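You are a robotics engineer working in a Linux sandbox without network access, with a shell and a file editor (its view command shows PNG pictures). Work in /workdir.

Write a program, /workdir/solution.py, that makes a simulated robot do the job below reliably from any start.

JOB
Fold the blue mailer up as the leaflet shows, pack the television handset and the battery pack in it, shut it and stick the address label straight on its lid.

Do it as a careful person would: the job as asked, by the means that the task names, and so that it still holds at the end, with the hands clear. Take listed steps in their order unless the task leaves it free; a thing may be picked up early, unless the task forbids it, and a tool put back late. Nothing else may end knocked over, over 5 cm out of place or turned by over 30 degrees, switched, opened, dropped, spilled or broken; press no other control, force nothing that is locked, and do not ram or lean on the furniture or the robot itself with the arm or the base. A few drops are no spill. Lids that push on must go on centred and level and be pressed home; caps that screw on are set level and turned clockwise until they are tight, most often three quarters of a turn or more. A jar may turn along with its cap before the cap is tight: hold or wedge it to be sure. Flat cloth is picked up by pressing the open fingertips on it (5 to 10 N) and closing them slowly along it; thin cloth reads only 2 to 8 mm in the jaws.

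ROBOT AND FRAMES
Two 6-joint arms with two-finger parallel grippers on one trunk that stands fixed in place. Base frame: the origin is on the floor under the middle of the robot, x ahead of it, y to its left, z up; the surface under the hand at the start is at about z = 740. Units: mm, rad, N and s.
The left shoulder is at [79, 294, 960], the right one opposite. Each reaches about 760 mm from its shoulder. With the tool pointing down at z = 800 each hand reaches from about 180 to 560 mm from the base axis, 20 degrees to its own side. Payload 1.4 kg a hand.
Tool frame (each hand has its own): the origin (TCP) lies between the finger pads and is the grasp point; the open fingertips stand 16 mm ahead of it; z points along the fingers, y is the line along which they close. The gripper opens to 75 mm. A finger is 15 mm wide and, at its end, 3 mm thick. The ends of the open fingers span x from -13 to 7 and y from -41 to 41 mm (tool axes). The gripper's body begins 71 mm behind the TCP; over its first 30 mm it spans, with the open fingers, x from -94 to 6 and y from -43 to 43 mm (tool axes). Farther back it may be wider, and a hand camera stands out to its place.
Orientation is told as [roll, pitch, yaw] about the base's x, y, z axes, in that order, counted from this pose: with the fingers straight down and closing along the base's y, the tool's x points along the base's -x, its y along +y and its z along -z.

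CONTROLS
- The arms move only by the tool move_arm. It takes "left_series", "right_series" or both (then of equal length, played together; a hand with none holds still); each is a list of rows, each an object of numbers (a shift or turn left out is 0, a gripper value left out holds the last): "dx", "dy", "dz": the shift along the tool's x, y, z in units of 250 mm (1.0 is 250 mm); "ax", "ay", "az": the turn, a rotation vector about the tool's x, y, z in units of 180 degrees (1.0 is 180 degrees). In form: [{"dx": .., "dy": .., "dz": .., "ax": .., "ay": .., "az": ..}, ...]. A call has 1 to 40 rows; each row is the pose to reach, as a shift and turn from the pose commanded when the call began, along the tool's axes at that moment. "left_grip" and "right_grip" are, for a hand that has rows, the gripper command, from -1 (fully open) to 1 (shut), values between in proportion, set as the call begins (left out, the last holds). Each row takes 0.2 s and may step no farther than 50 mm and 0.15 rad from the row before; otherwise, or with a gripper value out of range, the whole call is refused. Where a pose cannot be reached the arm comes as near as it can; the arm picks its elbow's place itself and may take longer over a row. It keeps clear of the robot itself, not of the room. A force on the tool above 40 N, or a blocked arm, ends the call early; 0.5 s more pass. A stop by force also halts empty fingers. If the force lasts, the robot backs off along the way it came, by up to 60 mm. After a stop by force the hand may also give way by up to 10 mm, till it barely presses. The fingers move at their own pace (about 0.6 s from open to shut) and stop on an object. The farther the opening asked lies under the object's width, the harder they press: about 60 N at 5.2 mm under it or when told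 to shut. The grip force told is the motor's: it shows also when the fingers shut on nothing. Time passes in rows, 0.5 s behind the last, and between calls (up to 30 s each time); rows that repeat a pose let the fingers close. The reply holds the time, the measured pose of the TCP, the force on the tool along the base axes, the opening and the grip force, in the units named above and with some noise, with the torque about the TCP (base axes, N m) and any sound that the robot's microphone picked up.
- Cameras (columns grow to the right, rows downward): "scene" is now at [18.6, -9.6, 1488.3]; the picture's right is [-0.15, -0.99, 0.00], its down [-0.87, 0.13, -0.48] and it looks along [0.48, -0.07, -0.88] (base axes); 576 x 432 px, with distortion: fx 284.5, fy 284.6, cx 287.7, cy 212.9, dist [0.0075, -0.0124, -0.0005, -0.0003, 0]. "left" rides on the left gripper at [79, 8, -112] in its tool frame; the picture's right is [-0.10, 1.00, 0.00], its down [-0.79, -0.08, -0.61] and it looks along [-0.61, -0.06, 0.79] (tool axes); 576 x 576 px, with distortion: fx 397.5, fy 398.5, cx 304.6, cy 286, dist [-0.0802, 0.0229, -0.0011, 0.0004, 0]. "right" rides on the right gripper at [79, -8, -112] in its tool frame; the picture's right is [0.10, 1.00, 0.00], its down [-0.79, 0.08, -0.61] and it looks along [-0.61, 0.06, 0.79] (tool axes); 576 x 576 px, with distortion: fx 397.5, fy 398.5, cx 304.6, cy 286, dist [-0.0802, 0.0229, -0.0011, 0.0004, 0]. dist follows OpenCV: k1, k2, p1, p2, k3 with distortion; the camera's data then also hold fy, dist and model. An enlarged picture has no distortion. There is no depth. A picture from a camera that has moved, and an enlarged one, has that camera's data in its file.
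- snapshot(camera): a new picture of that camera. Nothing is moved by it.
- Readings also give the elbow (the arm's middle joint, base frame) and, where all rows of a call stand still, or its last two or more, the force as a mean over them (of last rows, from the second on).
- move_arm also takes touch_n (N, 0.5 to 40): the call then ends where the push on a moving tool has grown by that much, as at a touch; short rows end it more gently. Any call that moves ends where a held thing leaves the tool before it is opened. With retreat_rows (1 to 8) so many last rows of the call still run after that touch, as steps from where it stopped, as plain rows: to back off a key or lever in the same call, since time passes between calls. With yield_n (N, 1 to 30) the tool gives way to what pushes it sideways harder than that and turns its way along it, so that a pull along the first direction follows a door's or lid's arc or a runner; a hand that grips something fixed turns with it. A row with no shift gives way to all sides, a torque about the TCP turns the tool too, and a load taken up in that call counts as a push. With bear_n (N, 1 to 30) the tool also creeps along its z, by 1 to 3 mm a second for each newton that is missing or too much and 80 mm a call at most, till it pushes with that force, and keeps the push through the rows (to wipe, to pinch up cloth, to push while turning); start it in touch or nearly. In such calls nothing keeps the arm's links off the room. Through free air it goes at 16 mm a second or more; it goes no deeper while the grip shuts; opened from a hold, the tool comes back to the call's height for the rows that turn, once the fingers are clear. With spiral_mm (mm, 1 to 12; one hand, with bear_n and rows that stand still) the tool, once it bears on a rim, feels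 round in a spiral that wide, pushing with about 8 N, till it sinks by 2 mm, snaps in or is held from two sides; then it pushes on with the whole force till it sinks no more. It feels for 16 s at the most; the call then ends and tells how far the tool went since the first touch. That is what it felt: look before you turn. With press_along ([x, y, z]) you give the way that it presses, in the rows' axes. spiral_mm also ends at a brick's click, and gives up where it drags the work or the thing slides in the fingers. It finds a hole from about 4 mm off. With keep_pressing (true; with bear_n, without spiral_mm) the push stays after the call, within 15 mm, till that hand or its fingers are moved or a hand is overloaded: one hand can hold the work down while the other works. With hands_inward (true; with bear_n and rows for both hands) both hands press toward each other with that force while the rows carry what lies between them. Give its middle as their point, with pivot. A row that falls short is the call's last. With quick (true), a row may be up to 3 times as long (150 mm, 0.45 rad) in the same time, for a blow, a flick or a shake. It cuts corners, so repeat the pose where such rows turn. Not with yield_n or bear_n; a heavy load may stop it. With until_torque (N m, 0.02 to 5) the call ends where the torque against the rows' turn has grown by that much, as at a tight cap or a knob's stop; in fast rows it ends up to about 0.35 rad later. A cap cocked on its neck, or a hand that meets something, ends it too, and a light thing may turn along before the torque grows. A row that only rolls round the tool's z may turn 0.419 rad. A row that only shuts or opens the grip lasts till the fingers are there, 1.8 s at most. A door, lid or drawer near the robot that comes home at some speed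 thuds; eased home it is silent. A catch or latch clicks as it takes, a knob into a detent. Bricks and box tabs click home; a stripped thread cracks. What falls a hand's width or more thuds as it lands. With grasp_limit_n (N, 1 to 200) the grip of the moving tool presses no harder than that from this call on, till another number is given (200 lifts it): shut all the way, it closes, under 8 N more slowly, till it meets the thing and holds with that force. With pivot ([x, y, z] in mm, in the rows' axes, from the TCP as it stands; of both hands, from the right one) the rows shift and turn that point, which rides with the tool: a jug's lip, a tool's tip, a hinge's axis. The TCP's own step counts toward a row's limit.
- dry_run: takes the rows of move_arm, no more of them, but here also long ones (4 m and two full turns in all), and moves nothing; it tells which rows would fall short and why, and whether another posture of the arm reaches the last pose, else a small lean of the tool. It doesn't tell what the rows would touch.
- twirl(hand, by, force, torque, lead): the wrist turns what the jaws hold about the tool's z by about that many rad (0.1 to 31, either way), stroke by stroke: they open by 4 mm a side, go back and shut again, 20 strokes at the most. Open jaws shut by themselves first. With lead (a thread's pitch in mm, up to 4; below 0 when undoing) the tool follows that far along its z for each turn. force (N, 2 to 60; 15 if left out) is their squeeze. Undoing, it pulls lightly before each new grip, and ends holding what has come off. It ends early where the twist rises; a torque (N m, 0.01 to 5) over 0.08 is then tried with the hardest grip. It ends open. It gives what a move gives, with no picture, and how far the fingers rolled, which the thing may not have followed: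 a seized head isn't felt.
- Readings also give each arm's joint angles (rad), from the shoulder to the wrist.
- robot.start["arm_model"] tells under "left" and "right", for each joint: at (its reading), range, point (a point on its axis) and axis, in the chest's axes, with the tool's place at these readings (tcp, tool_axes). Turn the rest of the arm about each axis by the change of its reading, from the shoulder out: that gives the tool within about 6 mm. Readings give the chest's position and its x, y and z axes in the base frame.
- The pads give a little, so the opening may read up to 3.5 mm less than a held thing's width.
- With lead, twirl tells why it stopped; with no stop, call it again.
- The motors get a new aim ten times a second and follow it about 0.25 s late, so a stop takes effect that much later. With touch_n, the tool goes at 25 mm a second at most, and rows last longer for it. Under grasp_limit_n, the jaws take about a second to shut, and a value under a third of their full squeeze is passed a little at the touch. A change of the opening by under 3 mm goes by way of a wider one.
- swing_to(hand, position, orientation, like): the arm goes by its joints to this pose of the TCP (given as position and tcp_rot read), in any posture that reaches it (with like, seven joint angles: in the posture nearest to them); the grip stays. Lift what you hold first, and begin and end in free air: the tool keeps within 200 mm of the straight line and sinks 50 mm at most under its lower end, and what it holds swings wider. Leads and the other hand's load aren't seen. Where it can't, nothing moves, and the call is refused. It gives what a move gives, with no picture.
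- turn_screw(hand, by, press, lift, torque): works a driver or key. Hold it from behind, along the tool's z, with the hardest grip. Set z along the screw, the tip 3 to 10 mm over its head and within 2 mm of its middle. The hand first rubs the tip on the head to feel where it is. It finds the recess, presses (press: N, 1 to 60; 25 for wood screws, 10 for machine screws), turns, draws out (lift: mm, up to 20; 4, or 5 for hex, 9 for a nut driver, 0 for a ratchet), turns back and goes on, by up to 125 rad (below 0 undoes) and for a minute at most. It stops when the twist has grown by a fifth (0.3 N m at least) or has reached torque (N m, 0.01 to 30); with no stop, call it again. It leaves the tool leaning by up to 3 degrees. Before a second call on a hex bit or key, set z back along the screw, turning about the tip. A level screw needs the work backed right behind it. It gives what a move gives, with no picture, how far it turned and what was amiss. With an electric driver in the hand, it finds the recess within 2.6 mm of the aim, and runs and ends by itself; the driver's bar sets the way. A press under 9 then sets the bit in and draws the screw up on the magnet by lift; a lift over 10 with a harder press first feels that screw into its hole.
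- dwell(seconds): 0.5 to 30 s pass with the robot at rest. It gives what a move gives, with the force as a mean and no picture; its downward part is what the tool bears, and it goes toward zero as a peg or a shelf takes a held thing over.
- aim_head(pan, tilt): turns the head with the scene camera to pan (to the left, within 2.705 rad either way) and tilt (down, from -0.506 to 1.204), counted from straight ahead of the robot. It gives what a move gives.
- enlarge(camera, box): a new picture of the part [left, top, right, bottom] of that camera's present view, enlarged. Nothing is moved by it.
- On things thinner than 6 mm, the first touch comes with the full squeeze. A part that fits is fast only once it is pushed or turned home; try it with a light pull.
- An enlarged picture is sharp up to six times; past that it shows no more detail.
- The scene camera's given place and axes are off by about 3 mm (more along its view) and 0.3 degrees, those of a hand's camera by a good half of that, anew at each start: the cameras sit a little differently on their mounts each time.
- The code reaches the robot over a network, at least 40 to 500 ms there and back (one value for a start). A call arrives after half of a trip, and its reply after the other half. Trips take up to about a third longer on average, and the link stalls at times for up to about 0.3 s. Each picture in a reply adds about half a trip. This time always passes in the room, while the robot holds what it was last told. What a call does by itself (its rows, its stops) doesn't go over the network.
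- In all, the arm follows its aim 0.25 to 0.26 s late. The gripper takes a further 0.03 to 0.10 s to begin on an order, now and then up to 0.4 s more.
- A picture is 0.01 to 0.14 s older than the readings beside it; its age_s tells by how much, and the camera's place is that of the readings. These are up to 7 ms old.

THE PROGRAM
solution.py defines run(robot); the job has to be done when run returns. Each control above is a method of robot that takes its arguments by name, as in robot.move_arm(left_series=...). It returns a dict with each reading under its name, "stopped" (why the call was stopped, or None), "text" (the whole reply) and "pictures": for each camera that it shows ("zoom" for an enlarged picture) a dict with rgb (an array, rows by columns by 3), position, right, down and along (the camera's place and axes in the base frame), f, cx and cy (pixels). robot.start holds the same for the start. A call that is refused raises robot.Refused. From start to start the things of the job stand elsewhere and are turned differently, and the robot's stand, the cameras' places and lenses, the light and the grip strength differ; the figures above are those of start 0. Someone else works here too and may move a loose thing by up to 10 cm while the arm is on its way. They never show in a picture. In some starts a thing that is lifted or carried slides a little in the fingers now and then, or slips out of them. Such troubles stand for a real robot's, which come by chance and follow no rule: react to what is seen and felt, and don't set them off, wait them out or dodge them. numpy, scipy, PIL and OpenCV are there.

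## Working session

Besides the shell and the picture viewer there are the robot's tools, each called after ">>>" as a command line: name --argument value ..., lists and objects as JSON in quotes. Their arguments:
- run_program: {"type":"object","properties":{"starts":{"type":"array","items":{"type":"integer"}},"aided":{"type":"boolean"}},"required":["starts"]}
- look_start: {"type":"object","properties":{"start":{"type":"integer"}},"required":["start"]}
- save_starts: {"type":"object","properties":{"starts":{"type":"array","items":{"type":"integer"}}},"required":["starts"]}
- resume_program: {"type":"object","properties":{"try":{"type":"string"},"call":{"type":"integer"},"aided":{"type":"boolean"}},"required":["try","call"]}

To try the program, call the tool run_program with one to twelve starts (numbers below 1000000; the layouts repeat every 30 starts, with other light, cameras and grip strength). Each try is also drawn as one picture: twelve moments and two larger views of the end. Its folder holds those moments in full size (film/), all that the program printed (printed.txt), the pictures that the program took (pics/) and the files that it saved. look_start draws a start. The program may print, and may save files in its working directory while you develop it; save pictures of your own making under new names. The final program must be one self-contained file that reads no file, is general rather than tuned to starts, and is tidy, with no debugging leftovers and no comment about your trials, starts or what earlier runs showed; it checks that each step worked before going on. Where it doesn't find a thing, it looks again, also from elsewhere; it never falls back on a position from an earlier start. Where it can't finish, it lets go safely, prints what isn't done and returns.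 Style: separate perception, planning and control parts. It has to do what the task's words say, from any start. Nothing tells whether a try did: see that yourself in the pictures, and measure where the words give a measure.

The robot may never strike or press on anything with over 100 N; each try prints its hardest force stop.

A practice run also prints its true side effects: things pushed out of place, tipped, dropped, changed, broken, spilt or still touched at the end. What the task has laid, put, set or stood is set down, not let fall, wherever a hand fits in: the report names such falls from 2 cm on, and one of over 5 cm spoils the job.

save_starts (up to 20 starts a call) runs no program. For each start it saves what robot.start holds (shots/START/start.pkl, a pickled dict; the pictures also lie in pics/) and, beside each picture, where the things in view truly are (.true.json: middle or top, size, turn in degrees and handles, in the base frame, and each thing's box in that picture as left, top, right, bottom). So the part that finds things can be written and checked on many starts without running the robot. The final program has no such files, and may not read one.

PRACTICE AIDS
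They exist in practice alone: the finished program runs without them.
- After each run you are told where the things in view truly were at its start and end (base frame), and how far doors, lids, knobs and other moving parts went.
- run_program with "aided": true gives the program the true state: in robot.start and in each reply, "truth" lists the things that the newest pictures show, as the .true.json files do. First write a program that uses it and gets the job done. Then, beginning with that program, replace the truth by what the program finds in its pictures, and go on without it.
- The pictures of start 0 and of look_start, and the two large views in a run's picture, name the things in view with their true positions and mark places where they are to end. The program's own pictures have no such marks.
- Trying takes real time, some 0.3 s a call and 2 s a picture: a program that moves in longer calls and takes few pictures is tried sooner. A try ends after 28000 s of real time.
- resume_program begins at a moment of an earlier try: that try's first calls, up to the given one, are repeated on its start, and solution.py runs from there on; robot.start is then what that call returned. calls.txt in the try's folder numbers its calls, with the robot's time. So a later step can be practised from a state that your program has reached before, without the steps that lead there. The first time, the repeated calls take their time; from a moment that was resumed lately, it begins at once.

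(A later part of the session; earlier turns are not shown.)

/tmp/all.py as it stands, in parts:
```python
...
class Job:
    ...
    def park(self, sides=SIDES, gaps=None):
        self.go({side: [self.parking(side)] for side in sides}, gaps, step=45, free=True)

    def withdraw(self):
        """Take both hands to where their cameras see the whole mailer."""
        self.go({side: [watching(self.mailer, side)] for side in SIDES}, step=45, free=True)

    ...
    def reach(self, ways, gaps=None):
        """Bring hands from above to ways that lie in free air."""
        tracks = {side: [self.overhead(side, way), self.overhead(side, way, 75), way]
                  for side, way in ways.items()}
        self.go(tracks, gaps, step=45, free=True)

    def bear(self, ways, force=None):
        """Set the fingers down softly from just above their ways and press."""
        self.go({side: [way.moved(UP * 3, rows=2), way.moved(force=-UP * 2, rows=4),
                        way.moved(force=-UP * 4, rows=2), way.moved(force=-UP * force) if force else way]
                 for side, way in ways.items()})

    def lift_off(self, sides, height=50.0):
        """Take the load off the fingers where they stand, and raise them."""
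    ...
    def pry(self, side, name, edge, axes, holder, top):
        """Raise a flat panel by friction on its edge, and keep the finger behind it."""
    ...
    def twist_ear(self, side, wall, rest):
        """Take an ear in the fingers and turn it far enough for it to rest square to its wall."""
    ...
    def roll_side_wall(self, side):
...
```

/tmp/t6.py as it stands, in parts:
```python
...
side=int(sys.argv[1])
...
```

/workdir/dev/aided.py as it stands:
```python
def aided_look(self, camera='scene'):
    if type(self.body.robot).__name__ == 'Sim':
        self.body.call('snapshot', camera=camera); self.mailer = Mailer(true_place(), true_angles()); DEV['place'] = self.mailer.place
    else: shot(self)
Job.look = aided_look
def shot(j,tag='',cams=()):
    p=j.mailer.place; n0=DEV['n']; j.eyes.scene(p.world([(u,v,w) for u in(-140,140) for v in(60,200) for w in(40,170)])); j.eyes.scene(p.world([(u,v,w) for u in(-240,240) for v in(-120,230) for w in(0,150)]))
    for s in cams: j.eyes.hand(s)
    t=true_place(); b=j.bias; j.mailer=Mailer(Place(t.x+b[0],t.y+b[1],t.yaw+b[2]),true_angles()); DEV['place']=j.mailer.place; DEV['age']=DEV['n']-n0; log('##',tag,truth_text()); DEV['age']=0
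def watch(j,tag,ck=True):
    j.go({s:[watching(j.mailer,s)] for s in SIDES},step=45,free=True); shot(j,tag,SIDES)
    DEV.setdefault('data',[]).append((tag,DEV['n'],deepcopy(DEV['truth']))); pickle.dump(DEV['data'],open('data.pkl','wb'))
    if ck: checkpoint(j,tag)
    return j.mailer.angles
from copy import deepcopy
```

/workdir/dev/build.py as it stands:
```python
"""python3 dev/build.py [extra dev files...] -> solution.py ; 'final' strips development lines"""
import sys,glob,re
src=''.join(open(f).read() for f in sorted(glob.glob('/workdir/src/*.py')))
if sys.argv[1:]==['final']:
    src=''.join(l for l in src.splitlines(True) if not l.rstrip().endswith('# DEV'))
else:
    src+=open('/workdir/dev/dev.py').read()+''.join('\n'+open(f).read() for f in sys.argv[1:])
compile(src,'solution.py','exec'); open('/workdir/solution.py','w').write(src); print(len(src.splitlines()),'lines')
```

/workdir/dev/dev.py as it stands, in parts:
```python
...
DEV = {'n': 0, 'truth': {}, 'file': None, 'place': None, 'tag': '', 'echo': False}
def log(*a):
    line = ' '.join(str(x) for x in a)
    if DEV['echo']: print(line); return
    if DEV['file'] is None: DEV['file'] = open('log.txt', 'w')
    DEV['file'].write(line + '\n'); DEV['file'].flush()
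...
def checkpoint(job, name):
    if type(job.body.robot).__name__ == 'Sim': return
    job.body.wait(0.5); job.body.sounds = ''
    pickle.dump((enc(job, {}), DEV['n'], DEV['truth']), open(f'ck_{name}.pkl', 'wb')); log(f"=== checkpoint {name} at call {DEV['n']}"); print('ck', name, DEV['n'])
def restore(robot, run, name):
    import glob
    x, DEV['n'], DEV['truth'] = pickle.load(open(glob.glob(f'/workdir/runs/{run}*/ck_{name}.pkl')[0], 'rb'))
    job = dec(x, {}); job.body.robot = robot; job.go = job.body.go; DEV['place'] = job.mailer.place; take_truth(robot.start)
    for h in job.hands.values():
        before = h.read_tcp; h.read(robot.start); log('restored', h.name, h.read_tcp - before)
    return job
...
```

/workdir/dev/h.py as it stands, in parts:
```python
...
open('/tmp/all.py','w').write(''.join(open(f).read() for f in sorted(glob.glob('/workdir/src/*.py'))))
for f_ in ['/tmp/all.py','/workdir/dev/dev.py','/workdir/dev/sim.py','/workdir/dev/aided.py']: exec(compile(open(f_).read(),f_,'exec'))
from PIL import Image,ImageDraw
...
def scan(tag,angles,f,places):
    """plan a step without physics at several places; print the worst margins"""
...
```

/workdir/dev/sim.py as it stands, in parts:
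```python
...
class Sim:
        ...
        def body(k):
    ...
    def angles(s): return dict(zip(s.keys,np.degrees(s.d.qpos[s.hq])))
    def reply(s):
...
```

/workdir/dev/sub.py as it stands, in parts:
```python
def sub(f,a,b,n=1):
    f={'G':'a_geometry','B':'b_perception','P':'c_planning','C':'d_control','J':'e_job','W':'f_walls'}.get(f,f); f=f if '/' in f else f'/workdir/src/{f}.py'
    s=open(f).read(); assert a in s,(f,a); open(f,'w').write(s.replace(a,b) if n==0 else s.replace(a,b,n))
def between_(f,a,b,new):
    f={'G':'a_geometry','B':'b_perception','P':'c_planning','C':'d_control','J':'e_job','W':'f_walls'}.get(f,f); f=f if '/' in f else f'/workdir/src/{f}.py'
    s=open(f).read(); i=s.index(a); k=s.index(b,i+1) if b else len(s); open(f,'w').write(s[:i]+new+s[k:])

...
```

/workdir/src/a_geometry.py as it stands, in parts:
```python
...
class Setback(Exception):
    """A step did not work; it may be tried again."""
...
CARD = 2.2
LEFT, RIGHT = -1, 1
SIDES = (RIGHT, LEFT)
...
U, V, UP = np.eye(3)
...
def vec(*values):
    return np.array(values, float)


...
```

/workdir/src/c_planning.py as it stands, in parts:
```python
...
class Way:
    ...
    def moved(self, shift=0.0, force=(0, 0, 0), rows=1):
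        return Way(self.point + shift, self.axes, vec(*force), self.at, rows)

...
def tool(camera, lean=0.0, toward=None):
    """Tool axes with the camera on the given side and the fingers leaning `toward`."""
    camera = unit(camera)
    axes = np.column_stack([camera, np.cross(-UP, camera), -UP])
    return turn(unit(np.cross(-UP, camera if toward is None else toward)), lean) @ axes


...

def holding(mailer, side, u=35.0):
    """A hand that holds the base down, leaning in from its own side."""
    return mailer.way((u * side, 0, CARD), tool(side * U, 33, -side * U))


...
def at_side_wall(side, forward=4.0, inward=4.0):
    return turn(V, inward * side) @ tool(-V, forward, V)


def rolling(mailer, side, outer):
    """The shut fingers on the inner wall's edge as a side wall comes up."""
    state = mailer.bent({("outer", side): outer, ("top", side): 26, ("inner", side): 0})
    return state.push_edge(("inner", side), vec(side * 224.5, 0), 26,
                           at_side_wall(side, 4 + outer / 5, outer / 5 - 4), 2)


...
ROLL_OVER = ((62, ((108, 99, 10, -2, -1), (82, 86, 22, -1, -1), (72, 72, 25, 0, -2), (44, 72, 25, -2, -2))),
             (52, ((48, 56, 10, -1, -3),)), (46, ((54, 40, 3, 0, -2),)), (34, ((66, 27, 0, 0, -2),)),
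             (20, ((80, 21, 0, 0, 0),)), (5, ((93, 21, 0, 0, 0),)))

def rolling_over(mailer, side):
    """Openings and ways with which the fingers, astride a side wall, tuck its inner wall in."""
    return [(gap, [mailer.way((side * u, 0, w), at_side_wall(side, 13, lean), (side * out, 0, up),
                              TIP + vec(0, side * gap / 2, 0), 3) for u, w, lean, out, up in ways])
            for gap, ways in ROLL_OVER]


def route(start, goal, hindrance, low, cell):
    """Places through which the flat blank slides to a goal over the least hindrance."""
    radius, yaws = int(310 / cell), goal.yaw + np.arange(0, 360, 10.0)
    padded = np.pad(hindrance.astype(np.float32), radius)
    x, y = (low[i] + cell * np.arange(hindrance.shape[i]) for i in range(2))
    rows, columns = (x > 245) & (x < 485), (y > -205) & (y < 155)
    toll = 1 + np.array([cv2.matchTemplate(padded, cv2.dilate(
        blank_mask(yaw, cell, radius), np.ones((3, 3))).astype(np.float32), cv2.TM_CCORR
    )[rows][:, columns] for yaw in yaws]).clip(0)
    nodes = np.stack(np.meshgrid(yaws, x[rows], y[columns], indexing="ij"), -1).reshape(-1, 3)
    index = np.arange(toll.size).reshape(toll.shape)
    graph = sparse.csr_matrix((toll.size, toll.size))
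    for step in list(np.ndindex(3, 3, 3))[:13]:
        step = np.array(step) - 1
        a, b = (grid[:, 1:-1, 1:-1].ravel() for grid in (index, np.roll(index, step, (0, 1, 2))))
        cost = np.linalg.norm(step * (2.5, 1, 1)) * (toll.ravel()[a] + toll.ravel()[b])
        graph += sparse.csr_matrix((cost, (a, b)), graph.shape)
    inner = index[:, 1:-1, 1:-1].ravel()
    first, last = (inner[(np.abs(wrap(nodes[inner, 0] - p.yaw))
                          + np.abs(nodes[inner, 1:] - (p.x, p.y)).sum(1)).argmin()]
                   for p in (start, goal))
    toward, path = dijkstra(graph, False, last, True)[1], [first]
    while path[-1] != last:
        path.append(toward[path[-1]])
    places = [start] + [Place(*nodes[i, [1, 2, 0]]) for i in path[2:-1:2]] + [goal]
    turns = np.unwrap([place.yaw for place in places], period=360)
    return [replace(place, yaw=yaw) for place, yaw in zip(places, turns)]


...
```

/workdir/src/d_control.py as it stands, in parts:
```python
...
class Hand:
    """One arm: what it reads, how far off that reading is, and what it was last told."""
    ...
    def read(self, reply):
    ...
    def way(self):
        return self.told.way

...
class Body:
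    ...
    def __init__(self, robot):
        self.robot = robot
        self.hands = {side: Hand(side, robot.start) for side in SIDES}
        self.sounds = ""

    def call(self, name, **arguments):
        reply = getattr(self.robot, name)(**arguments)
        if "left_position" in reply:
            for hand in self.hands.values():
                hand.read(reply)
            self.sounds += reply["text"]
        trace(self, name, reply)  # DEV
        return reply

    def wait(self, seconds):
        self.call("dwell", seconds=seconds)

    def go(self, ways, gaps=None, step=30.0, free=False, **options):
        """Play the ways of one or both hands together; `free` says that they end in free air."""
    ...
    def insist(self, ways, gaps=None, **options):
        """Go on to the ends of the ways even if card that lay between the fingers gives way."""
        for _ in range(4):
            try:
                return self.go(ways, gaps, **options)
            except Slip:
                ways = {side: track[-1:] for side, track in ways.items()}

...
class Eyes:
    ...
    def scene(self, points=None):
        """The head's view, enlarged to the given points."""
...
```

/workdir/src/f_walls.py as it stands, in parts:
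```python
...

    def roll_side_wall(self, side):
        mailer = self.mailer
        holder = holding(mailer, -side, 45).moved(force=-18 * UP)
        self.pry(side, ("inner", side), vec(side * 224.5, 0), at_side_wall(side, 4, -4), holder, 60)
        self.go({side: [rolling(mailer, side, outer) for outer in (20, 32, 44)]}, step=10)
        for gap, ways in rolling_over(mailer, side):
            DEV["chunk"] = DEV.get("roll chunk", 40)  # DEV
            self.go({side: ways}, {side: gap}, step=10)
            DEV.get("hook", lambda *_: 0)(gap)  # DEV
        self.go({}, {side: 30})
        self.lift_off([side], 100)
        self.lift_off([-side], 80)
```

View /workdir/pics/s.png

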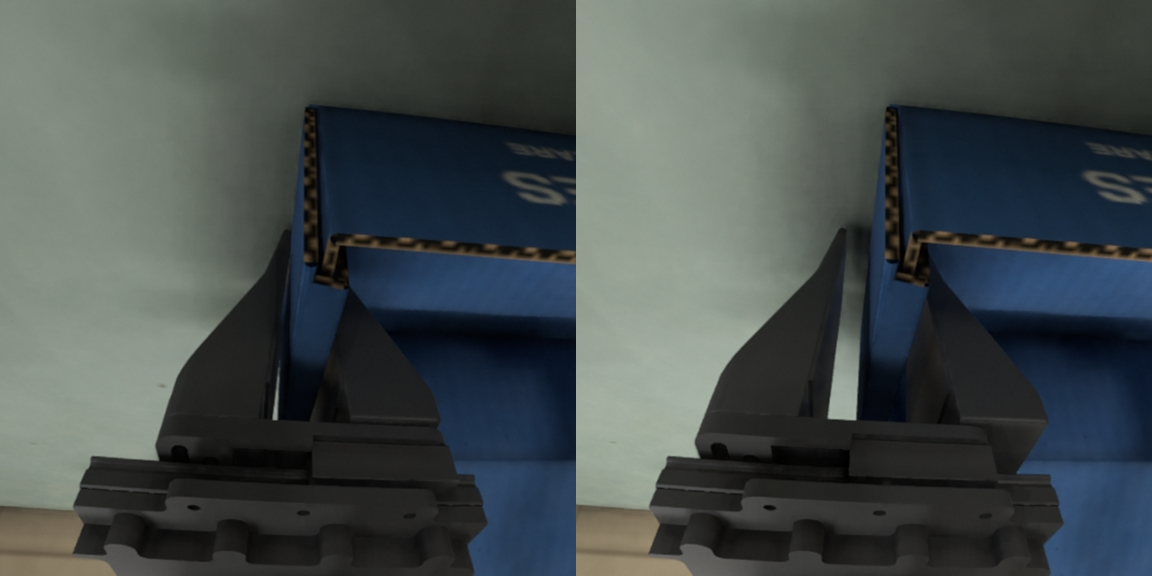

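```bash
cd /workdir; cat > dev/r7.py <<'E'
@guarded
def run(robot):
    DEV['quiet']=('scene','hand','park','checkpoint','bear','watch','calibrate','reach'); DEV['plan']=1
    j=restore(robot,'065','g20'); go=j.body.insist
    m=j.mailer; ax=at_side_wall(RIGHT,13,0); H=[j.hands[LEFT].way]
    def w(u,z,f,rows=3): return m.way((u,0,z),ax,(0,0,-f),rows=rows)
    go({RIGHT:[w(95,24,2)],LEFT:H},{RIGHT:10.5})
    go({RIGHT:[w(95,24,4,6)],LEFT:H},{RIGHT:0},grasp_limit_n=15)
    n=len(j.body.sounds)
    for z,f in((20,12),(14,14),(8,14)): go({RIGHT:[w(95,z,f,5)]})
    log(j.body.sounds[-900:])
    go({RIGHT:[w(95,8,0)]})
    go({},{RIGHT:24},grasp_limit_n=200)
    j.lift_off([RIGHT],80); shot(j,'off')
    j.go({RIGHT:[w(95,75,0)]},{RIGHT:0})
    ax=tool(-V,13,V)
    ax=tool(U,0)
    j.go({RIGHT:[w(95,85,0)]},free=True)
    j.bear({RIGHT:w(95,64,0)},8)
    for f in(12,18,24): go({RIGHT:[w(95,64,f)]})
    j.lift_off(SIDES,80); watch(j,'right')
    log([l for l in j.body.sounds.split('\n') if 'click' in l or 'sound' in l])
    log(DEV['truth']['blue mailer']); log(DEV['truth']['blue mailer right inner wall'])
E
python3 dev/build.py dev/aided.py dev/r7.py
```

```text
1595 lines
```

>>> resume_program --try "065" --call 220 --aided true

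```text
refused: try: one of 055_start19, 056_start19, 057_start19, 058_start19, 059_start19, 060_start19, 061_start19, 062_start19, 063_start19, 064_start19, 065_start19, 066_start19
```

```bash
cd /workdir; cut -c1-400 runs/067*/log.txt
```

```text
cut: 'runs/067*/log.txt': No such file or directory
```

>>> resume_program --try "065_start19" --call 220 --aided true

```text
start 19: the program ran to its end; ended at 561 s after 23 calls; force stops 0; side effects: none; picture: runs/067_start19/film.png
truly, at the start (base frame, mm): blue mailer middle [344.0, -33.0, 741.0], turned -100.0 degrees; television handset middle [586.0, 404.0, 749.0], turned -23.0 degrees; blue mailer inside top [348.0, -34.0, 743.0], turned -100.0 degrees; battery pack middle [577.0, 236.0, 748.0], turned 178.0 degrees; address label middle [426.0, -299.0, 815.0], turned -80.0 degrees; blue mailer right outer wall middle [321.0, -160.0, 741.0], turned to -0.0 degrees (shut 90.0, open 0.0); blue mailer right front ear middle [241.0, -135.0, 741.0], turned to -0.0 degrees (shut 90.0, open 0.0); blue mailer right wall top middle [315.0, -193.0, 741.0], turned to 0.0 degrees (shut 90.0, open 0.0); blue mailer front wall middle [261.0, -18.0, 741.0], turned to -0.0 degrees (shut 90.0, open 0.0); blue mailer right back ear middle [405.0, -165.0, 741.0], turned to 0.0 degrees (shut 90.0, open 0.0); blue mailer right inner wall middle [310.0, -226.0, 741.0], turned to 0.0 degrees (shut 90.0, open 0.0); blue mailer back wall middle [427.0, -48.0, 741.0], turned to -0.0 degrees (shut 90.0, open 0.0); blue mailer left front ear middle [283.0, 98.0, 741.0], turned to -0.0 degrees (shut 90.0, open 0.0); blue mailer left inner wall middle [379.0, 160.0, 741.0], turned to 0.0 degrees (shut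 90.0, open 0.0); blue mailer left wall top middle [373.0, 127.0, 741.0], turned to 0.0 degrees (shut 90.0, open 0.0); blue mailer left outer wall middle [367.0, 94.0, 741.0], turned to -0.0 degrees (shut 90.0, open 0.0)
truly, at the end (base frame, mm): blue mailer middle [414.0, 71.0, 741.0], turned -86.0 degrees; television handset middle [586.0, 404.0, 749.0], turned -23.0 degrees; blue mailer inside top [418.0, 72.0, 743.0], turned -86.0 degrees; battery pack middle [577.0, 236.0, 748.0], turned 178.0 degrees; address label middle [426.0, -299.0, 815.0], turned -80.0 degrees; blue mailer left inner wall middle [400.0, 267.0, 742.0], turned to 0.2 degrees (shut 90.0, open 0.0); blue mailer left wall top middle [402.0, 234.0, 742.0], turned to 0.7 degrees (shut 90.0, open 0.0); blue mailer left front ear middle [348.0, 185.0, 770.0], turned to -0.6 degrees (shut 90.0, open 0.0); label feeder middle [465.0, -292.0, 777.0], turned -80.0 degrees; blue mailer right wall top middle [421.0, -24.0, 803.0], turned to 84.0 degrees (shut 90.0, open 0.0); blue mailer left outer wall middle [405.0, 200.0, 742.0], turned to 0.0 degrees (shut 90.0, open 0.0); blue mailer right front ear middle [388.0, -26.0, 773.0], turned to 89.4 degrees (shut 90.0, open 0.0); blue mailer right outer wall middle [422.0, -27.0, 772.0], turned to 89.5 degrees (shut 90.0, open 0.0); blue mailer right inner wall middle [421.0, -20.0, 773.0], turned to 95.3 degrees (shut 90.0, open 0.0); blue mailer right lid wing middle [514.0, -29.0, 846.0], turned to 24.5 degrees (shut 90.0, open 0.0); blue mailer left lid wing middle [505.0, 188.0, 839.0], turned to -1.2 degrees (shut 90.0, open 0.0)
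truly, parts that move: blue mailer right outer wall turns from 90 (shut) to 0 (open) degrees: -0 at the start, -0 to 89.8 on the way, 89.5 at the end; blue mailer right front ear turns from 90 (shut) to 0 (open) degrees: -0 at the start, -0 to 89.6 on the way, 89.4 at the end; blue mailer right wall top turns from 90 (shut) to 0 (open) degrees: 0 at the start, 0 to 91 on the way, 84 at the end; blue mailer front wall turns from 90 (shut) to 0 (open) degrees: -0 at the start, -0 to 84 on the way, 83.4 at the end; blue mailer right back ear turns from 90 (shut) to 0 (open) degrees: 0 at the start, 0 to 90 on the way, 89.4 at the end; blue mailer right inner wall turns from 90 (shut) to 0 (open) degrees: 0 at the start, 0 to 106.6 on the way, 95.3 at the end; blue mailer back wall turns from 90 (shut) to 0 (open) degrees: -0 at the start, -0 to 84 on the way, 83.3 at the end; blue mailer left front ear turns from 90 (shut) to 0 (open) degrees: -0 at the start, -0.6 to -0 on the way, -0.6 at the end
ck right 243
```

```bash
cd /workdir; cut -c1-400 runs/067*/log.txt
```

```text
restored right [ 2.6 -0.3  5.5]
restored left [0.1 0.1 0.1]
[221] insist<run t=523 |r[91  4 30] P[ 0.5  0.3 -4.1] g11 plan[95  0 24][ 0  0 -2] box(414,72,-86,t0) F=83 B=83 L=-37 Rfe=90 Rbe=89 Rw=25 Ro=90 Rt=71 Ri=104 Lbe=87
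[222] insist<run t=526 Rfe=89
[223] insist<run t=528 |r[92  3 28] P[  0.1   0.6 -15. ] g11 plan[95  0 20][  0   0 -12] Rfe=90 Rt=70 Ri=106
[224] insist<run t=530 |r[92  2 25] P[ -0.2   1.1 -18.4] g11 plan[95  0 14][  0   0 -14] Ri=107
[225] insist<run t=532 |r[93  2  7] P[  0.4  -0.1 -13.4] g9 plan[95  0  8][  0   0 -14]
      > heard: click, click box(414,71,-86,t0) Rfe=89 Rw=20 Rt=81 Ri=99
006], [0.0, 1.0, 0.0001], [-0.0006, -0.0001, 1.0]]
head pan, tilt: [0.024, 1.054]t: 531.7
left_position: [403.9, 121.9, 757.7]
left_tcp_rot: [0.002, -0.581, -1.51]
left_wrist_force: [-0.1, 2.1, 20.7]
left_torque: [-0.04, 0.09, 0.02]
left_finger_gap: 0.0
left_grasp_force: 40.3
left_joint angles: [0.349, 0.607, 0.0, 2.023, 0.253, 1.044, -1.089]
left_elbow: [221.0, 242.8, 1177.5]
right_position: [419.3, -24.1, 765.6]
right_tcp_rot: [0.019, -0.227, 0.101]
right_wrist_force: [-0.5, 1.1, 15.8]
right_torque: [-0.03, -0.09, -0.05]
right_finger_gap: 9.0
right_grasp_force: 14.2
right_joint angles: [0.642, 0.86, 0.0, 1.457, 0.618, 1.67, 0.527]
right_elbow: [234.9, -166.1, 1134.1]
right joints allow a turn about the tool's z of: [1.571, -2.618]
chest position: [-0.3, -0.0, 959.9]
chest axes: [[1.0, 0.0, 0.0005], [0.0, 1.0, 0.0], [-0.0005, 0.0, 1.0]]
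head pan, tilt: [0.024, 1.054]
heard: click, click
[226] insist<run t=533 |r[92  3  9] P[ 0.6 -0.2 -0.1] g9 plan[95  0  8][0 0 0]
[227] insist<run t=535 |r[94  2  7] P[ 0.6 -0.3  0.5] g24 plan[95  0  8][0 0 0] L=-38 Rw=18 Ri=98
[228] lift_off<run t=537 |r[94  3 87] P[ 0.2  0.1 -0.2] g24 plan[94  2 87][0 0 0] L=-39 Rw=24
## off box(414,71,-86,t0) F=83 B=83 L=-39 Rfe=89 Rbe=89 Rw=24 Ro=90 Rt=81 Ri=98 Lbe=87
[231] run<run t=540 |r[97  0 75] P[ 0.2 -0.2  0.3] g0 plan[95  0 75][0 0 0]
   NEAR {'arms': (5, 12, '2[-173,-79,-72]>2[18,6,-155]')}
[232] run<run t=543 |r[94  2 86] P[ 0.2 -0.2  0.8] g0 plan[95  0 85][0 0 0]
   NEAR {'arms': (1, 8, '4[-118,0,-165]>5[-152,-44,-94]')}
   NEAR {'arms': (2, 0, '4[-118,0,-165]>5[-152,-44,-94]')}
[234] insist<run t=548 Rbe=90
[235] insist<run t=549 |r[94 -4 60] P[  0.3   0.1 -16.9] g0 plan[95  0 64][  0   0 -18] Rfe=90 Rt=83 Ri=97
[236] insist<run t=551 |r[94 -4 58] P[  0.3  -0.1 -22.4] g0 plan[95  0 64][  0   0 -24] Rt=84 Ri=96
   NEAR {'arms': (6, 5, '4[-118,0,-165]>5[-152,-44,-94]')}
[237] lift_off<run t=554 |r[ 94  -4 138] P[-0.1  0.2 -0.7] g0 plan[ 94  -4 138][0 0 0] |l[-47  -6  80] P[ 0.4  0.2 -1.4] g0 plan[-47  -6  79][0 0 0] Rfe=89 Rbe=89 Ri=95
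## right box(414,71,-86,t0) F=83? B=83? L=-39? Rfe=89 Rbe=89 Rw=24 Ro=90 Rt=84 Ri=95 Lbe=87
=== checkpoint right at call 243
[]
{'name': 'blue mailer', 'centre': [414.0, 71.0, 741.0], 'size': [196.0, 108.0, 3.0], 'yaw': -86.0, 'tilt': 0, 'foot_top_z': [740.0, 743.0], 'n': 243}
{'name': 'blue mailer right inner wall', 'centre': [421.0, -20.0, 773.0], 'handles': [[421.0, -19.0, 751.0]], 'moves': 'turns', 'axis': [-1.0, -0.07, 0.0], 'pivot': [421.0, -20.0, 803.0], 'now': 95.3, 'shut_open': [90.0, 0.0], 'n': 243}
real time 90
```

```bash
cd /workdir; cat > /tmp/e.py <<'E'
exec(open('/workdir/dev/sub.py').read())
sub(P,"""(34, ((66, 27, 0, 0, -2),)),
             (20, ((80, 21, 0, 0, 0),)), (5, ((93, 21, 0, 0, 0),)))""","""(34, ((66, 27, 0, 0, -2),)),
             (20, ((80, 25, 0, 0, -2),)))""")
sub(P,'''def holding(mailer, side, u=35.0):
    """A hand that holds the base down, leaning in from its own side."""
    return mailer.way((u * side, 0, CARD), tool(side * U, 33, -side * U))''','''def holding(mailer, side):
    """A hand that holds the base down, leaning in over its own side wall."""
    return mailer.way((38 * side, 0, CARD), tool(side * U, 30, -side * U), -18 * UP)''')
sub(P,'''def route(start''','''def pinching(mailer, side, height, push, rows=5):
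    """The fingers on both faces of a rolled side wall, pushing down."""
    return mailer.way((95 * side, -4, height), at_side_wall(side, 13, 0), -push * UP, rows=rows)


def route(start''')
between_(W,"    def roll_side_wall",None,'''    def roll_side_wall(self, side):
        mailer = self.mailer
        self.pry(side, ("inner", side), vec(side * 224.5, 0), at_side_wall(side, 4, -4),
                 holding(mailer, -side), 60)
        self.go({side: [rolling(mailer, side, outer) for outer in (20, 32, 44)]}, step=10)
        for gap, ways in rolling_over(mailer, side):
            self.body.insist({side: ways}, {side: gap}, step=10)
        locked = self.lock_tabs(side)
        self.lift_off([side], 100)
        self.lift_off([-side], 80)
        if not locked:
            raise Setback("a side wall's tabs did not click home")

    def lock_tabs(self, side):
        """Pinch the wall and stroke it downward till both of its tabs have clicked."""
        mailer, move, clicks = self.mailer, self.body.insist, self.body.clicks
        for grip in (15, 15, 21):
            move({side: [pinching(mailer, side, 24, 2, 3)]}, {side: 10.5})
            move({side: [pinching(mailer, side, 24, 4, 6)]}, {side: 0}, grasp_limit_n=grip)
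            move({side: [pinching(mailer, side, height, grip - 1) for height in (20, 12, 5)]})
            move({side: [pinching(mailer, side, 7, 0, 3)]})
            move({}, {side: 22}, grasp_limit_n=200)
            if self.body.clicks >= clicks + 2:
                return True
        return False
''')
sub(C,'''        self.sounds = ""''','''        self.clicks = 0''')
sub(C,'''            self.sounds += reply["text"]
''','''        self.clicks += "".join(re.findall(r"heard:.*", reply["text"])).count("click")
''')
sub('/workdir/dev/dev.py',"job.body.wait(0.5); job.body.sounds = ''","job.body.wait(0.5)")
sub('/workdir/dev/dev.py',"job.body.robot = robot;","job.body.robot = robot; job.body.clicks = 0;")
E
python3 /tmp/e.py; cat dev/sub.py; cat /tmp/t6.py; sed -n 1,169p dev/sim.py | cut -c1-260
```

```text
def sub(f,a,b,n=1):
    f={'G':'a_geometry','B':'b_perception','P':'c_planning','C':'d_control','J':'e_job','W':'f_walls'}.get(f,f); f=f if '/' in f else f'/workdir/src/{f}.py'
    s=open(f).read(); assert a in s,(f,a); open(f,'w').write(s.replace(a,b) if n==0 else s.replace(a,b,n))
def between_(f,a,b,new):
    f={'G':'a_geometry','B':'b_perception','P':'c_planning','C':'d_control','J':'e_job','W':'f_walls'}.get(f,f); f=f if '/' in f else f'/workdir/src/{f}.py'
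    s=open(f).read(); i=s.index(a); k=s.index(b,i+1) if b else len(s); open(f,'w').write(s[:i]+new+s[k:])

G,B,P,C,J,W="GBPCJW"
import sys
exec(open('/workdir/dev/h.py').read())
DEV['quiet']+=('lift_off',); DEV['plan']=1
side=int(sys.argv[1])
sim=Sim(Place(415,72,-89),[],mu=(.62,.5,.4)); j=Job(sim); j.park(gaps={1:0,-1:0}); sim.rec=True
A={'back':83,'front':83,'lid':-36,('wing',RIGHT):24}
for s in SIDES: A['back ear',s]=A['front ear',s]=89
sim.set_angles(A); sim.run(.5,None); j.look(); j.withdraw(); j.look(); n=sim.n
try: j.roll_side_wall(side); j.withdraw(); j.look()
except Setback as e: print(e)
print(truth_text()); film(sim,(n+7,sim.n-3),n=16,eye=(side*150,-420,130),at=(side*130,0,60),f=640,size=(380,260))
"""My own rough physics model (from measurements) with the robot's call interface."""
import mujoco, pickle, time
from copy import deepcopy
from scipy.spatial import ConvexHull
def nm(k): return k if isinstance(k,str) else k[0].replace(' ','_')+('R' if k[1]>0 else 'L')
TRUTHNAME={'front':'front wall','back':'back wall','lid':'lid','flap':'tuck flap'}
for s_,w_ in((1,'right'),(-1,'left')):
    for k_,t_ in(('front ear','front ear'),('back ear','back ear'),('wing','lid wing'),('outer','outer wall'),('top','wall top'),('inner','inner wall')): TRUTHNAME[k_,s_]=w_+' '+t_
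def S(a,k=1e-3): return ' '.join(f'{x*k:.6g}' for x in np.ravel(a))
def QU(R): return S(np.roll(Rotation.from_matrix(R).as_quat(),1),1)
def finger_pieces(s):
    L=[(16,-6,8,3),(0,-19.5,8,6),(-15,-32,8,8),(-36,-50,9,15),(-58,-90,10,22)]
    return [np.array([(x,s*y,z) for z,a,b,t in L[i:i+2] for x in(a,b) for y in(0,t)],float) for i in range(4)]
def cyl(c0,c1,r,n=12):
    c0,c1=np.array(c0,float),np.array(c1,float); z=unit(c1-c0); x=unit(np.cross(z,[.3,.5,.81])); y=np.cross(z,x)
    return np.array([c+r*(x*cos(a)+y*sin(a)) for c in(c0,c1) for a in np.arange(n)*360/n])
def box(lo,hi): return np.array([(x,y,z) for x in(lo[0],hi[0]) for y in(lo[1],hi[1]) for z in(lo[2],hi[2])],float)
def hand_pieces(side):
    return {'body':box((-94,-43,-90),(6,43,-60)),'motor':cyl((-44,0,-88),(-44,0,-170),35),'stick':cyl((0,0,-105),(85,-8*side,-125),7,6),
            'cam':(box((-21,-21,-25),(21,21,2))@turn(V,-37.6).T+(79,-8*side,-112))}
class Refused(Exception): pass
class Sim:
    Refused=Refused
    def __init__(s,place,items=(),feeder=None,mu=(0.52,0.5,0.4),seed=0,kk=1.0,neg=140):
        st=pickle.load(open('/workdir/shots/7/start.pkl','rb')); s.model=st['arm_model']; s.shapes=[]; meshes=[]
        def geom(name,body,P,col,cls,mass=None):
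            meshes.append(f'<mesh name="{name}" vertex="{S(P)}" inertia="convex"/>'); s.shapes.append((name,body,P,col))
            return f'<geom name="{name}" type="mesh" mesh="{name}" class="{cls}" '+(f'mass="{mass}"' if mass else '')+'/>'
        s.arms={h:Arm(s.model[h],vec(0,0,960)) for h in('left','right')}; X=''; act=''; excl=''
        for side in SIDES:
            h=HAND_NAME[side]; A=s.arms[h]; close=''
            for j in range(6):
                X+=f'<body name="{h}{j}" gravcomp="1"><joint name="{h}{j}" pos="{S(A.points[j])}" axis="{S(A.axes[j],1)}" ref="{A.home[j]}" range="{A.low[j]} {A.high[j]}" armature="{.032 if j<3 else .002}" damping="{5 if j<3 else 1.2}" frictionloss="{[.35,1.05
                X+=f'<inertial pos="{S((A.points[j]+A.points[min(j+1,5)])/2)}" mass="{[.3,1.4,1,.45,.4,.3][j]}" diaginertia=".001 .001 .001"/>'; close+='</body>'
                act+=f'<position joint="{h}{j}" kp="{80 if j<3 else 10}"/>'
                if j in(1,2): X+=geom(f'{h}_link{j}',f'{h}{j}',cyl(A.points[j],A.points[j+1],34),(225,225,225),h)
                if j==3:
                    X+=geom(f'{h}_wrist',f'{h}{j}',cyl(A.points[3]-A.axes[3]*35,A.points[3]+A.axes[3]*35,34),(70,70,70),h)
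                    X+=geom(f'{h}_wrist2',f'{h}{j}',cyl(A.tcp+A.tool@(-44,0,-166)+A.axes[4]*-30,A.tcp+A.tool@(-44,0,-166)+A.axes[4]*100,31),(70,70,70),h)
            X+=f'<body name="{h}tool" pos="{S(A.tcp)}" quat="{QU(A.tool)}" gravcomp="1">'
            for n,P in hand_pieces(side).items(): X+=geom(f'{h}_{n}',h+'tool',P,(90,90,90),h,.08)
            for f in(1,-1):
                X+=f'<body name="{h}f{f}" gravcomp="1"><joint name="{h}f{f}" type="slide" axis="0 {f} 0" range="0 .0375" solreflimit=".004 1" solimplimit=".99 .999 .001" armature=".3" damping="60"/>'
                for i,P in enumerate(finger_pieces(f)): X+=geom(f'{h}_f{"+" if f>0 else "-"}{i}',f'{h}f{f}',P,(140,120,110),h,.01)
                X+='</body>'; act+=f'<position joint="{h}f{f}" kp="23000" forcerange="-60 60"/>'
            X+='</body>'+close
        def slab(out,panel,name):
            P=out.copy()
            lines=[PANELS[k] for k in PANELS if PANELS[k].parent==name]+([panel] if panel.parent else [])
            for L in lines:
                n=np.cross(L.axis,UP); d=(P-L.hinge)@n; sg=np.sign(d.mean())
                P+=np.where(np.abs(d)<.5,sg*1.15,0)[:,None]*n
            return np.vstack([P+UP*1.1,P-UP*1.1])
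        def body(k):
            p=PANELS[k]; n=nm(k); o=''
            area=abs(np.cross(p.outline,np.roll(p.outline,-1,0))[:,2].sum())/2; m=area*.5e-6
            if p.parent is None:
                o+=f'<body name="base" pos="{S(place.origin)}" quat="{QU(place.axes)}"><freejoint name="box"/>'
                parts=[((-89.5,-52.9),(89.5,52.9))]+[((min(a*93,a*97.2),-52.9),(max(a*93,a*97.2),52.9)) for a in(1,-1)]
                for i,(lo,hi) in enumerate(parts): o+=geom(f'base{i}','base',box((*lo,0),(*hi,2.2)),(60,110,190),'card',m if i==0 else 1e-4)
            else:
                d=(p.outline-p.hinge)@np.cross(p.axis,UP); on=p.outline[np.abs(d)<.5]@p.axis; K=kk*.25*(on.max()-on.min())/108
                o+=f'<body name="{n}"><joint name="{n}" pos="{S(p.hinge)}" axis="{S(p.axis,1)}" range="{np.radians(-neg)} {np.radians(140)}" stiffness="{K}" damping="{K*.03}" frictionloss="{K*.025}" armature="2e-5" solreflimit=".004 1" solimplimit=".97 .99 .00
                o+=geom(n,n,slab(p.outline,p,k),(60,110,190),'card',m)
                if k[0]=='inner':
                    for a in(1,-1): o+=geom(f'{n}tab{a}',n,np.array([(k[1]*u,a*v,w) for u,v in((224,17),(227.3,19.5),(227.3,36.5),(224,39)) for w in(0,2.2)]),(220,220,240),'card',1e-5)
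            return o+''.join(body(c) for c in PANELS if PANELS[c].parent==k)+'</body>'
        X+=body('base'); s.items=items
        for name,size,pl,mass,col in items:
            n=name.split()[0]; X+=f'<body name="{n}" pos="{S(pl.origin+UP*size[2]/2)}" quat="{QU(pl.axes)}"><freejoint/>'+geom(n,n,box(-np.array(size)/2,np.array(size)/2),col,'item',mass)+'</body>'
        X+=geom('plate','world',box((-100,-450,800),(150,450,848)),(50,50,55),'plate')
        if feeder: X+=geom('feeder','world',feeder.world(box((-60,-60,0),(60,60,75))),(40,40,50),'item')
        s.shapes.append(('table','world',box((150,-550,730),(800,550,740)),(130,150,135)))
        xml=f'''<mujoco><compiler angle="radian" autolimits="true"/><option timestep=".002" integrator="implicitfast" cone="elliptic" impratio="10"><flag multiccd="enable"/></option>
<default><geom solref=".004 1" solimp=".97 .995 .001" condim="3"/>
<default class="left"><geom contype="1" conaffinity="14" friction="{mu[0]}" priority="2"/></default><default class="right"><geom contype="2" conaffinity="13" friction="{mu[0]}" priority="2"/></default>
<default class="card"><geom contype="4" conaffinity="7" friction="{mu[2]}"/></default><default class="item"><geom contype="4" conaffinity="7" friction=".6" priority="1"/></default><default class="plate"><geom contype="8" conaffinity="0"/></default></default>
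<asset>{''.join(meshes)}</asset><worldbody><geom name="table" type="plane" pos="0 0 .74" size="2 2 1" contype="4" conaffinity="7" friction="{mu[1]}" priority="1"/>{X}</worldbody>
<equality>{''.join(f'<joint joint1="{h}f1" joint2="{h}f-1" solref=".004 1" solimp=".99 .999 .001"/>' for h in s.arms)}</equality>
<contact><exclude body1="leftf1" body2="leftf-1"/>{''.join(f'<exclude body1="{nm(("outer",a))}" body2="{nm(("inner",a))}"/>' for a in SIDES)}</contact><actuator>{act}</actuator></mujoco>'''
        s.m=mujoco.MjModel.from_xml_string(xml); s.d=mujoco.MjData(s.m); m=s.m
        s.jq={h:np.array([m.joint(f'{h}{j}').qposadr[0] for j in range(6)]) for h in s.arms}; s.ja={'right':np.arange(6),'left':np.arange(8,14)}
        s.keys=[k for k in PANELS if k!='base']; s.hq=np.array([m.joint(nm(k)).qposadr[0] for k in s.keys])
        s.hj=np.array([m.joint(nm(k)).id for k in s.keys]); s.hl=kk*np.array([crease_length(k) for k in s.keys])
        s.qc={h:A.home.copy() for h,A in s.arms.items()}; s.cmd={h:A.pose(A.home) for h,A in s.arms.items()}; s.g={h:.0375 for h in s.arms}; s.gc=dict(s.g)
        for h in s.arms:
            for f in(1,-1): s.d.qpos[m.joint(f'{h}f{f}').qposadr[0]]=.0375
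        s.frames=[]; s.seen={}; s.n=0; s.rec=False; s.verbose=True; s.run(0.1,None); s.start=dict(s.reply(),arm_model=s.model)
    def save(s): return deepcopy((s.d.qpos.copy(),s.d.qvel.copy(),s.m.qpos_spring.copy(),s.qc,s.cmd,s.g,s.gc,s.m.actuator_forcerange.copy()))
    def load(s,x):
        q,v,r,s.qc,s.cmd,s.g,s.gc,fr=deepcopy(x); s.d.qpos[:]=q; s.d.qvel[:]=v; s.m.qpos_spring[s.hq]=r[s.hq]; s.m.actuator_forcerange[:]=fr; mujoco.mj_forward(s.m,s.d)
    def set_angles(s,A):
        for k,a in A.items(): i=s.hq[s.keys.index(k)]; s.d.qpos[i]=s.m.qpos_spring[i]=np.radians(a)
    def run(s,T,path):
        m,d=s.m,s.d; f=np.zeros(6)
        for i in range(int(round(T/.02))):
            for h in s.arms:
                if path and h in path:
                    Q=path[h]; t=np.clip((i*.02-.15)/.2,0,len(Q)-1); k=min(int(t),len(Q)-2); s.qc[h]=Q[k]+(Q[k+1]-Q[k])*(t-k)
                d.ctrl[s.ja[h]]=s.qc[h]; s.gc[h]+=np.clip(s.g[h]-s.gc[h],-.0013,.0013); d.ctrl[s.ja[h][-1]+1:s.ja[h][-1]+3]=s.gc[h]
            mujoco.mj_step(m,d,10)
            q=d.qpos[s.hq]; r=m.qpos_spring[s.hq]; y=np.radians(15)
            sg=np.sign(q); aq=np.abs(q); ar=r*sg; on=(aq>y)&(aq-ar>y)
            ar=np.where(on,np.maximum(ar,.55*(aq-y)),ar); ar=np.where(on&(.68*(aq-y)>ar),ar+(.68*(aq-y)-ar)*.02/5,ar); m.qpos_spring[s.hq]=np.where(on,ar*sg,r)
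            ar=np.abs(m.qpos_spring[s.hq]); far=y+ar/.55; m.jnt_stiffness[s.hj]=s.hl*1.08/1000/(far-ar)
            if i%3==0:
                for c in range(d.ncon):
                    a,b=m.geom(d.contact.geom1[c]).name,m.geom(d.contact.geom2[c]).name
                    if b.startswith(('left','right')) and not a.startswith(('left','right')): a,b=b,a
                    if a.startswith(('left','right')):
                        mujoco.mj_contactForce(m,d,c,f); s.seen[a,b]=max(s.seen.get((a,b),0),np.linalg.norm(f[:3]))
            if s.rec and i%10==0: s.frames.append((d.time,s.n,d.qpos.copy()))
    def place(s):
        b=s.d.body('base'); R=b.xmat.reshape(3,3); return Place(*(b.xpos[:2]*1000),np.degrees(np.arctan2(R[1,0],R[0,0]))),np.degrees(np.arccos(min(1,R[2,2])))
    def angles(s): return dict(zip(s.keys,np.degrees(s.d.qpos[s.hq])))
    def reply(s):
        pl,tilt=s.place(); r={'t':round(s.d.time,1),'stopped':None,'text':'','pictures':{},'chest position':[0,0,960.]}
        r['truth']=[{'name':'blue mailer','centre':[pl.x,pl.y,741],'yaw':pl.yaw,'tilt':round(tilt)}]+[{'name':'blue mailer '+TRUTHNAME[k],'now':a} for k,a in s.angles().items()]
        for name,*_ in s.items:
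            b=s.d.body(name.split()[0]); R=b.xmat.reshape(3,3); r['truth'].append({'name':name,'centre':(b.xpos*1000).round(1).tolist(),'yaw':np.degrees(np.arctan2(R[1,0],R[0,0])),'tilt':round(np.degrees(np.arccos(min(1,R[2,2]))))})
        for h,A in s.arms.items():
            q=s.d.qpos[s.jq[h]]; p,R=A.pose(q); w=-np.linalg.solve(A.jacobian(q,np.zeros(3)).T,(s.qc[h]-q)*np.r_[[8e4]*3,[1e4]*3])
            r.update({h+'_position':p,h+'_tcp_rot':Rotation.from_matrix(R@TOOL_DOWN).as_euler('xyz'),h+'_joint angles':np.insert(q,2,0),h+'_wrist_force':w[:3],h+'_torque':w[3:]/1000,
                      h+'_finger_gap':sum(s.d.joint(f'{h}f{f}').qpos[0] for f in(1,-1))*1000,h+'_grasp_force':abs(s.d.actuator_force[s.ja[h][-1]+1])})
        return r
    def move_arm(s,left_series=None,right_series=None,left_grip=None,right_grip=None,grasp_limit_n=None,**k):
        path={}; s.n+=1
        for h,rows,g in(('left',left_series,left_grip),('right',right_series,right_grip)):
            if not rows: continue
            p0,R0=s.cmd[h]; Q=[s.qc[h]]; prev=(p0,R0); assert len(rows)<=40
            for r in rows:
                p=p0+R0@vec(*(r.get(a,0) for a in('dx','dy','dz')))*250; R=R0@rotation(vec(*(r.get(a,0) for a in('ax','ay','az')))*np.pi)
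                assert np.linalg.norm(p-prev[0])<=50 and np.linalg.norm(rotvec(R@prev[1].T))<=.15; prev=(p,R)
                q,e=s.arms[h].solve(p,R,Q[-1]); Q.append(q)
                if e>1: print('SIM falls short',h,p.round(),round(e,1))
            s.cmd[h]=prev; path[h]=Q; n=len(rows)
            if g is not None: s.g[h]=(1-g)/2*.0375-(.0026 if g==1 else 0)
            if grasp_limit_n: a=s.ja[h][-1]+1; s.m.actuator_forcerange[a:a+2]=(-min(60,grasp_limit_n),60)
        s.run(n*.2+.7,path); return s.reply()
    def dwell(s,seconds): s.n+=1; s.run(seconds,None); return s.reply()
    def snapshot(s,camera): return {'truth':s.reply()['truth'],'pictures':{},'text':'','stopped':None}
    def contacts(s):
        o={}
        for (a,b),f in s.seen.items():
            if f>.3 and not(a[:5]==b[:5]): o.setdefault(a.replace('left_','L.').replace('right_','R.'),[]).append(f'{b}:{f:.0f}')
        s.seen={}; return ' '.join(f'{a}>{",".join(v)}' for a,v in sorted(o.items()))
    def draw(s,eye,at,size=(400,300),f=520,qpos=None):
        d=s.d
        if qpos is not None: d=mujoco.MjData(s.m); d.qpos[:]=qpos; mujoco.mj_kinematics(s.m,d)
        eye=np.array(eye,float); z=unit(at-eye); x=unit(np.cross(z,UP)); C=np.array([x,np.cross(z,x),z]); Wd,H=size
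        im=np.full((H,Wd,3),245,np.uint8); Z=np.zeros((H,Wd)); ID=np.zeros((H,Wd),np.int32); gx,gy=np.meshgrid((np.arange(Wd)-Wd/2)/f,(np.arange(H)-H/2)/f); fid=0
        for name,body,P,col in s.shapes:
            if name=='plate' or 'link1' in name: continue
            b=d.body(body); Pw=P@b.xmat.reshape(3,3).T+b.xpos*1000; Pc=(Pw-eye)@C.T
            if Pc[:,2].min()<20 and name!='table': continue
            hull=ConvexHull(Pc); eqs=np.unique(hull.equations.round(4),axis=0)
            for e in eqs:
                if e[3]<=0: continue
                on=Pc[np.abs(Pc@e[:3]+e[3])<.15]
                if len(on)<3: continue
                mask=np.zeros((H,Wd),np.uint8)
                if name=='table':
                    if abs((e[:3]@C)[2])<.9: continue
                    mask[:]=1
                else: cv2.fillConvexPoly(mask,cv2.convexHull((on[:,:2]/on[:,2:]*f+(Wd/2,H/2)).round().astype(np.int32)),1)
                yy,xx=np.nonzero(mask); inv=np.clip(-(gx[yy,xx]*e[0]+gy[yy,xx]*e[1]+e[2])/e[3],0 if name=='table' else 1/on[:,2].max(),1 if name=='table' else 1/on[:,2].min()); k=inv>Z[yy,xx]; yy,xx=yy[k],xx[k]
                Z[yy,xx]=inv[k]; im[yy,xx]=np.array(col)*(.65+.35*((e[:3]@C)@unit(vec(-.3,-.4,.85)))); fid+=1; ID[yy,xx]=fid if name[:4] not in('left','righ') else hash(name)%9999+1000
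        im[(ID!=np.roll(ID,1,0))|(ID!=np.roll(ID,1,1))]//=2
        return im
```

```bash
cd /workdir; cat > /tmp/t7.py <<'E'
exec(open('/workdir/dev/h.py').read())
DEV['quiet']+=('lift_off','insist','pry','roll','lock','withdraw','twist','nudge','fold','<lambda>','f1')
A={'back':83,'front':83,'lid':-36,('wing',RIGHT):24}
for s in SIDES: A['back ear',s]=A['front ear',s]=89
Hand.push=lambda s: 5*(s.side*np.array([0,1.,0]))
PL=[(415,70,-90),(405,80,-86),(425,60,-94)]
for side in SIDES:
    def f1(j):
        j.withdraw()
        try: j.roll_side_wall(side)
        except Setback as e:
            if 'click' not in str(e): raise
        j.withdraw()
    scan(f'roll {side}',A,f1,PL)
def f1(j):
    h=holding(j.mailer,RIGHT); j.withdraw(); j.reach({RIGHT:h.moved(UP*14)}); j.bear({RIGHT:h}); j.twist_ear(LEFT,'front',0)
scan('ear',A,f1,PL)
E
python3 /tmp/t7.py 2>&1 | tail
```

```text
roll 1 (415, 70, -90):  arms=3 2[-173,-79,-72]>4[-118,0,-165] | (405, 80, -86):   | (425, 60, -94):  arms=-2 2[-173,-79,-72]>4[-118,0,-165]
roll -1 (415, 70, -90):  arms=8 4[-118,0,-165]>2[-173,-79,-72] | (405, 80, -86):   | (425, 60, -94):  arms=4 4[-118,0,-165]>2[-173,-79,-72]
ear (415, 70, -90):  arms=-6 5[-152,-44,-94]>4[-118,-8,-197] | (405, 80, -86):  arms=-4 5[-152,-44,-94]>4[-118,-8,-197] | (425, 60, -94):  arms=-7 5[-152,-44,-94]>4[-118,-8,-197]
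```

```bash
cd /workdir; cat > /tmp/e.py <<'E'
exec(open('/workdir/dev/sub.py').read())
sub(P,'''    return mailer.way((38 * side, 0, CARD), tool(side * U, 30, -side * U), -18 * UP)''','''    u, lean = (38, 30) if mailer.angles["outer", side] > 60 else (45, 33)
    return mailer.way((u * side, 0, CARD), tool(side * U, lean, -side * U), -18 * UP)''')
E
python3 /tmp/e.py; cat > dev/r8.py <<'E'
@guarded
def run(robot):
    DEV['quiet']=('scene','hand','park','checkpoint','bear','watch','calibrate','reach','twist','lift_off'); DEV['plan']=1
    j=restore(robot,'067','right'); m=j.mailer
    h=m.way((95,-12,63),tool(U-.4*V,15,-U))
    j.reach({RIGHT:h.moved(UP*14)},dict.fromkeys(SIDES,0)); j.bear({RIGHT:h},14); j.twist_ear(LEFT,'front',0); j.lift_off([RIGHT],70)
    watch(j,'ears')
    j.roll_side_wall(LEFT)
    watch(j,'walls'); j.park(); shot(j); j.eyes.scene()
E
python3 dev/build.py dev/aided.py dev/r8.py
```

```text
1600 lines
```

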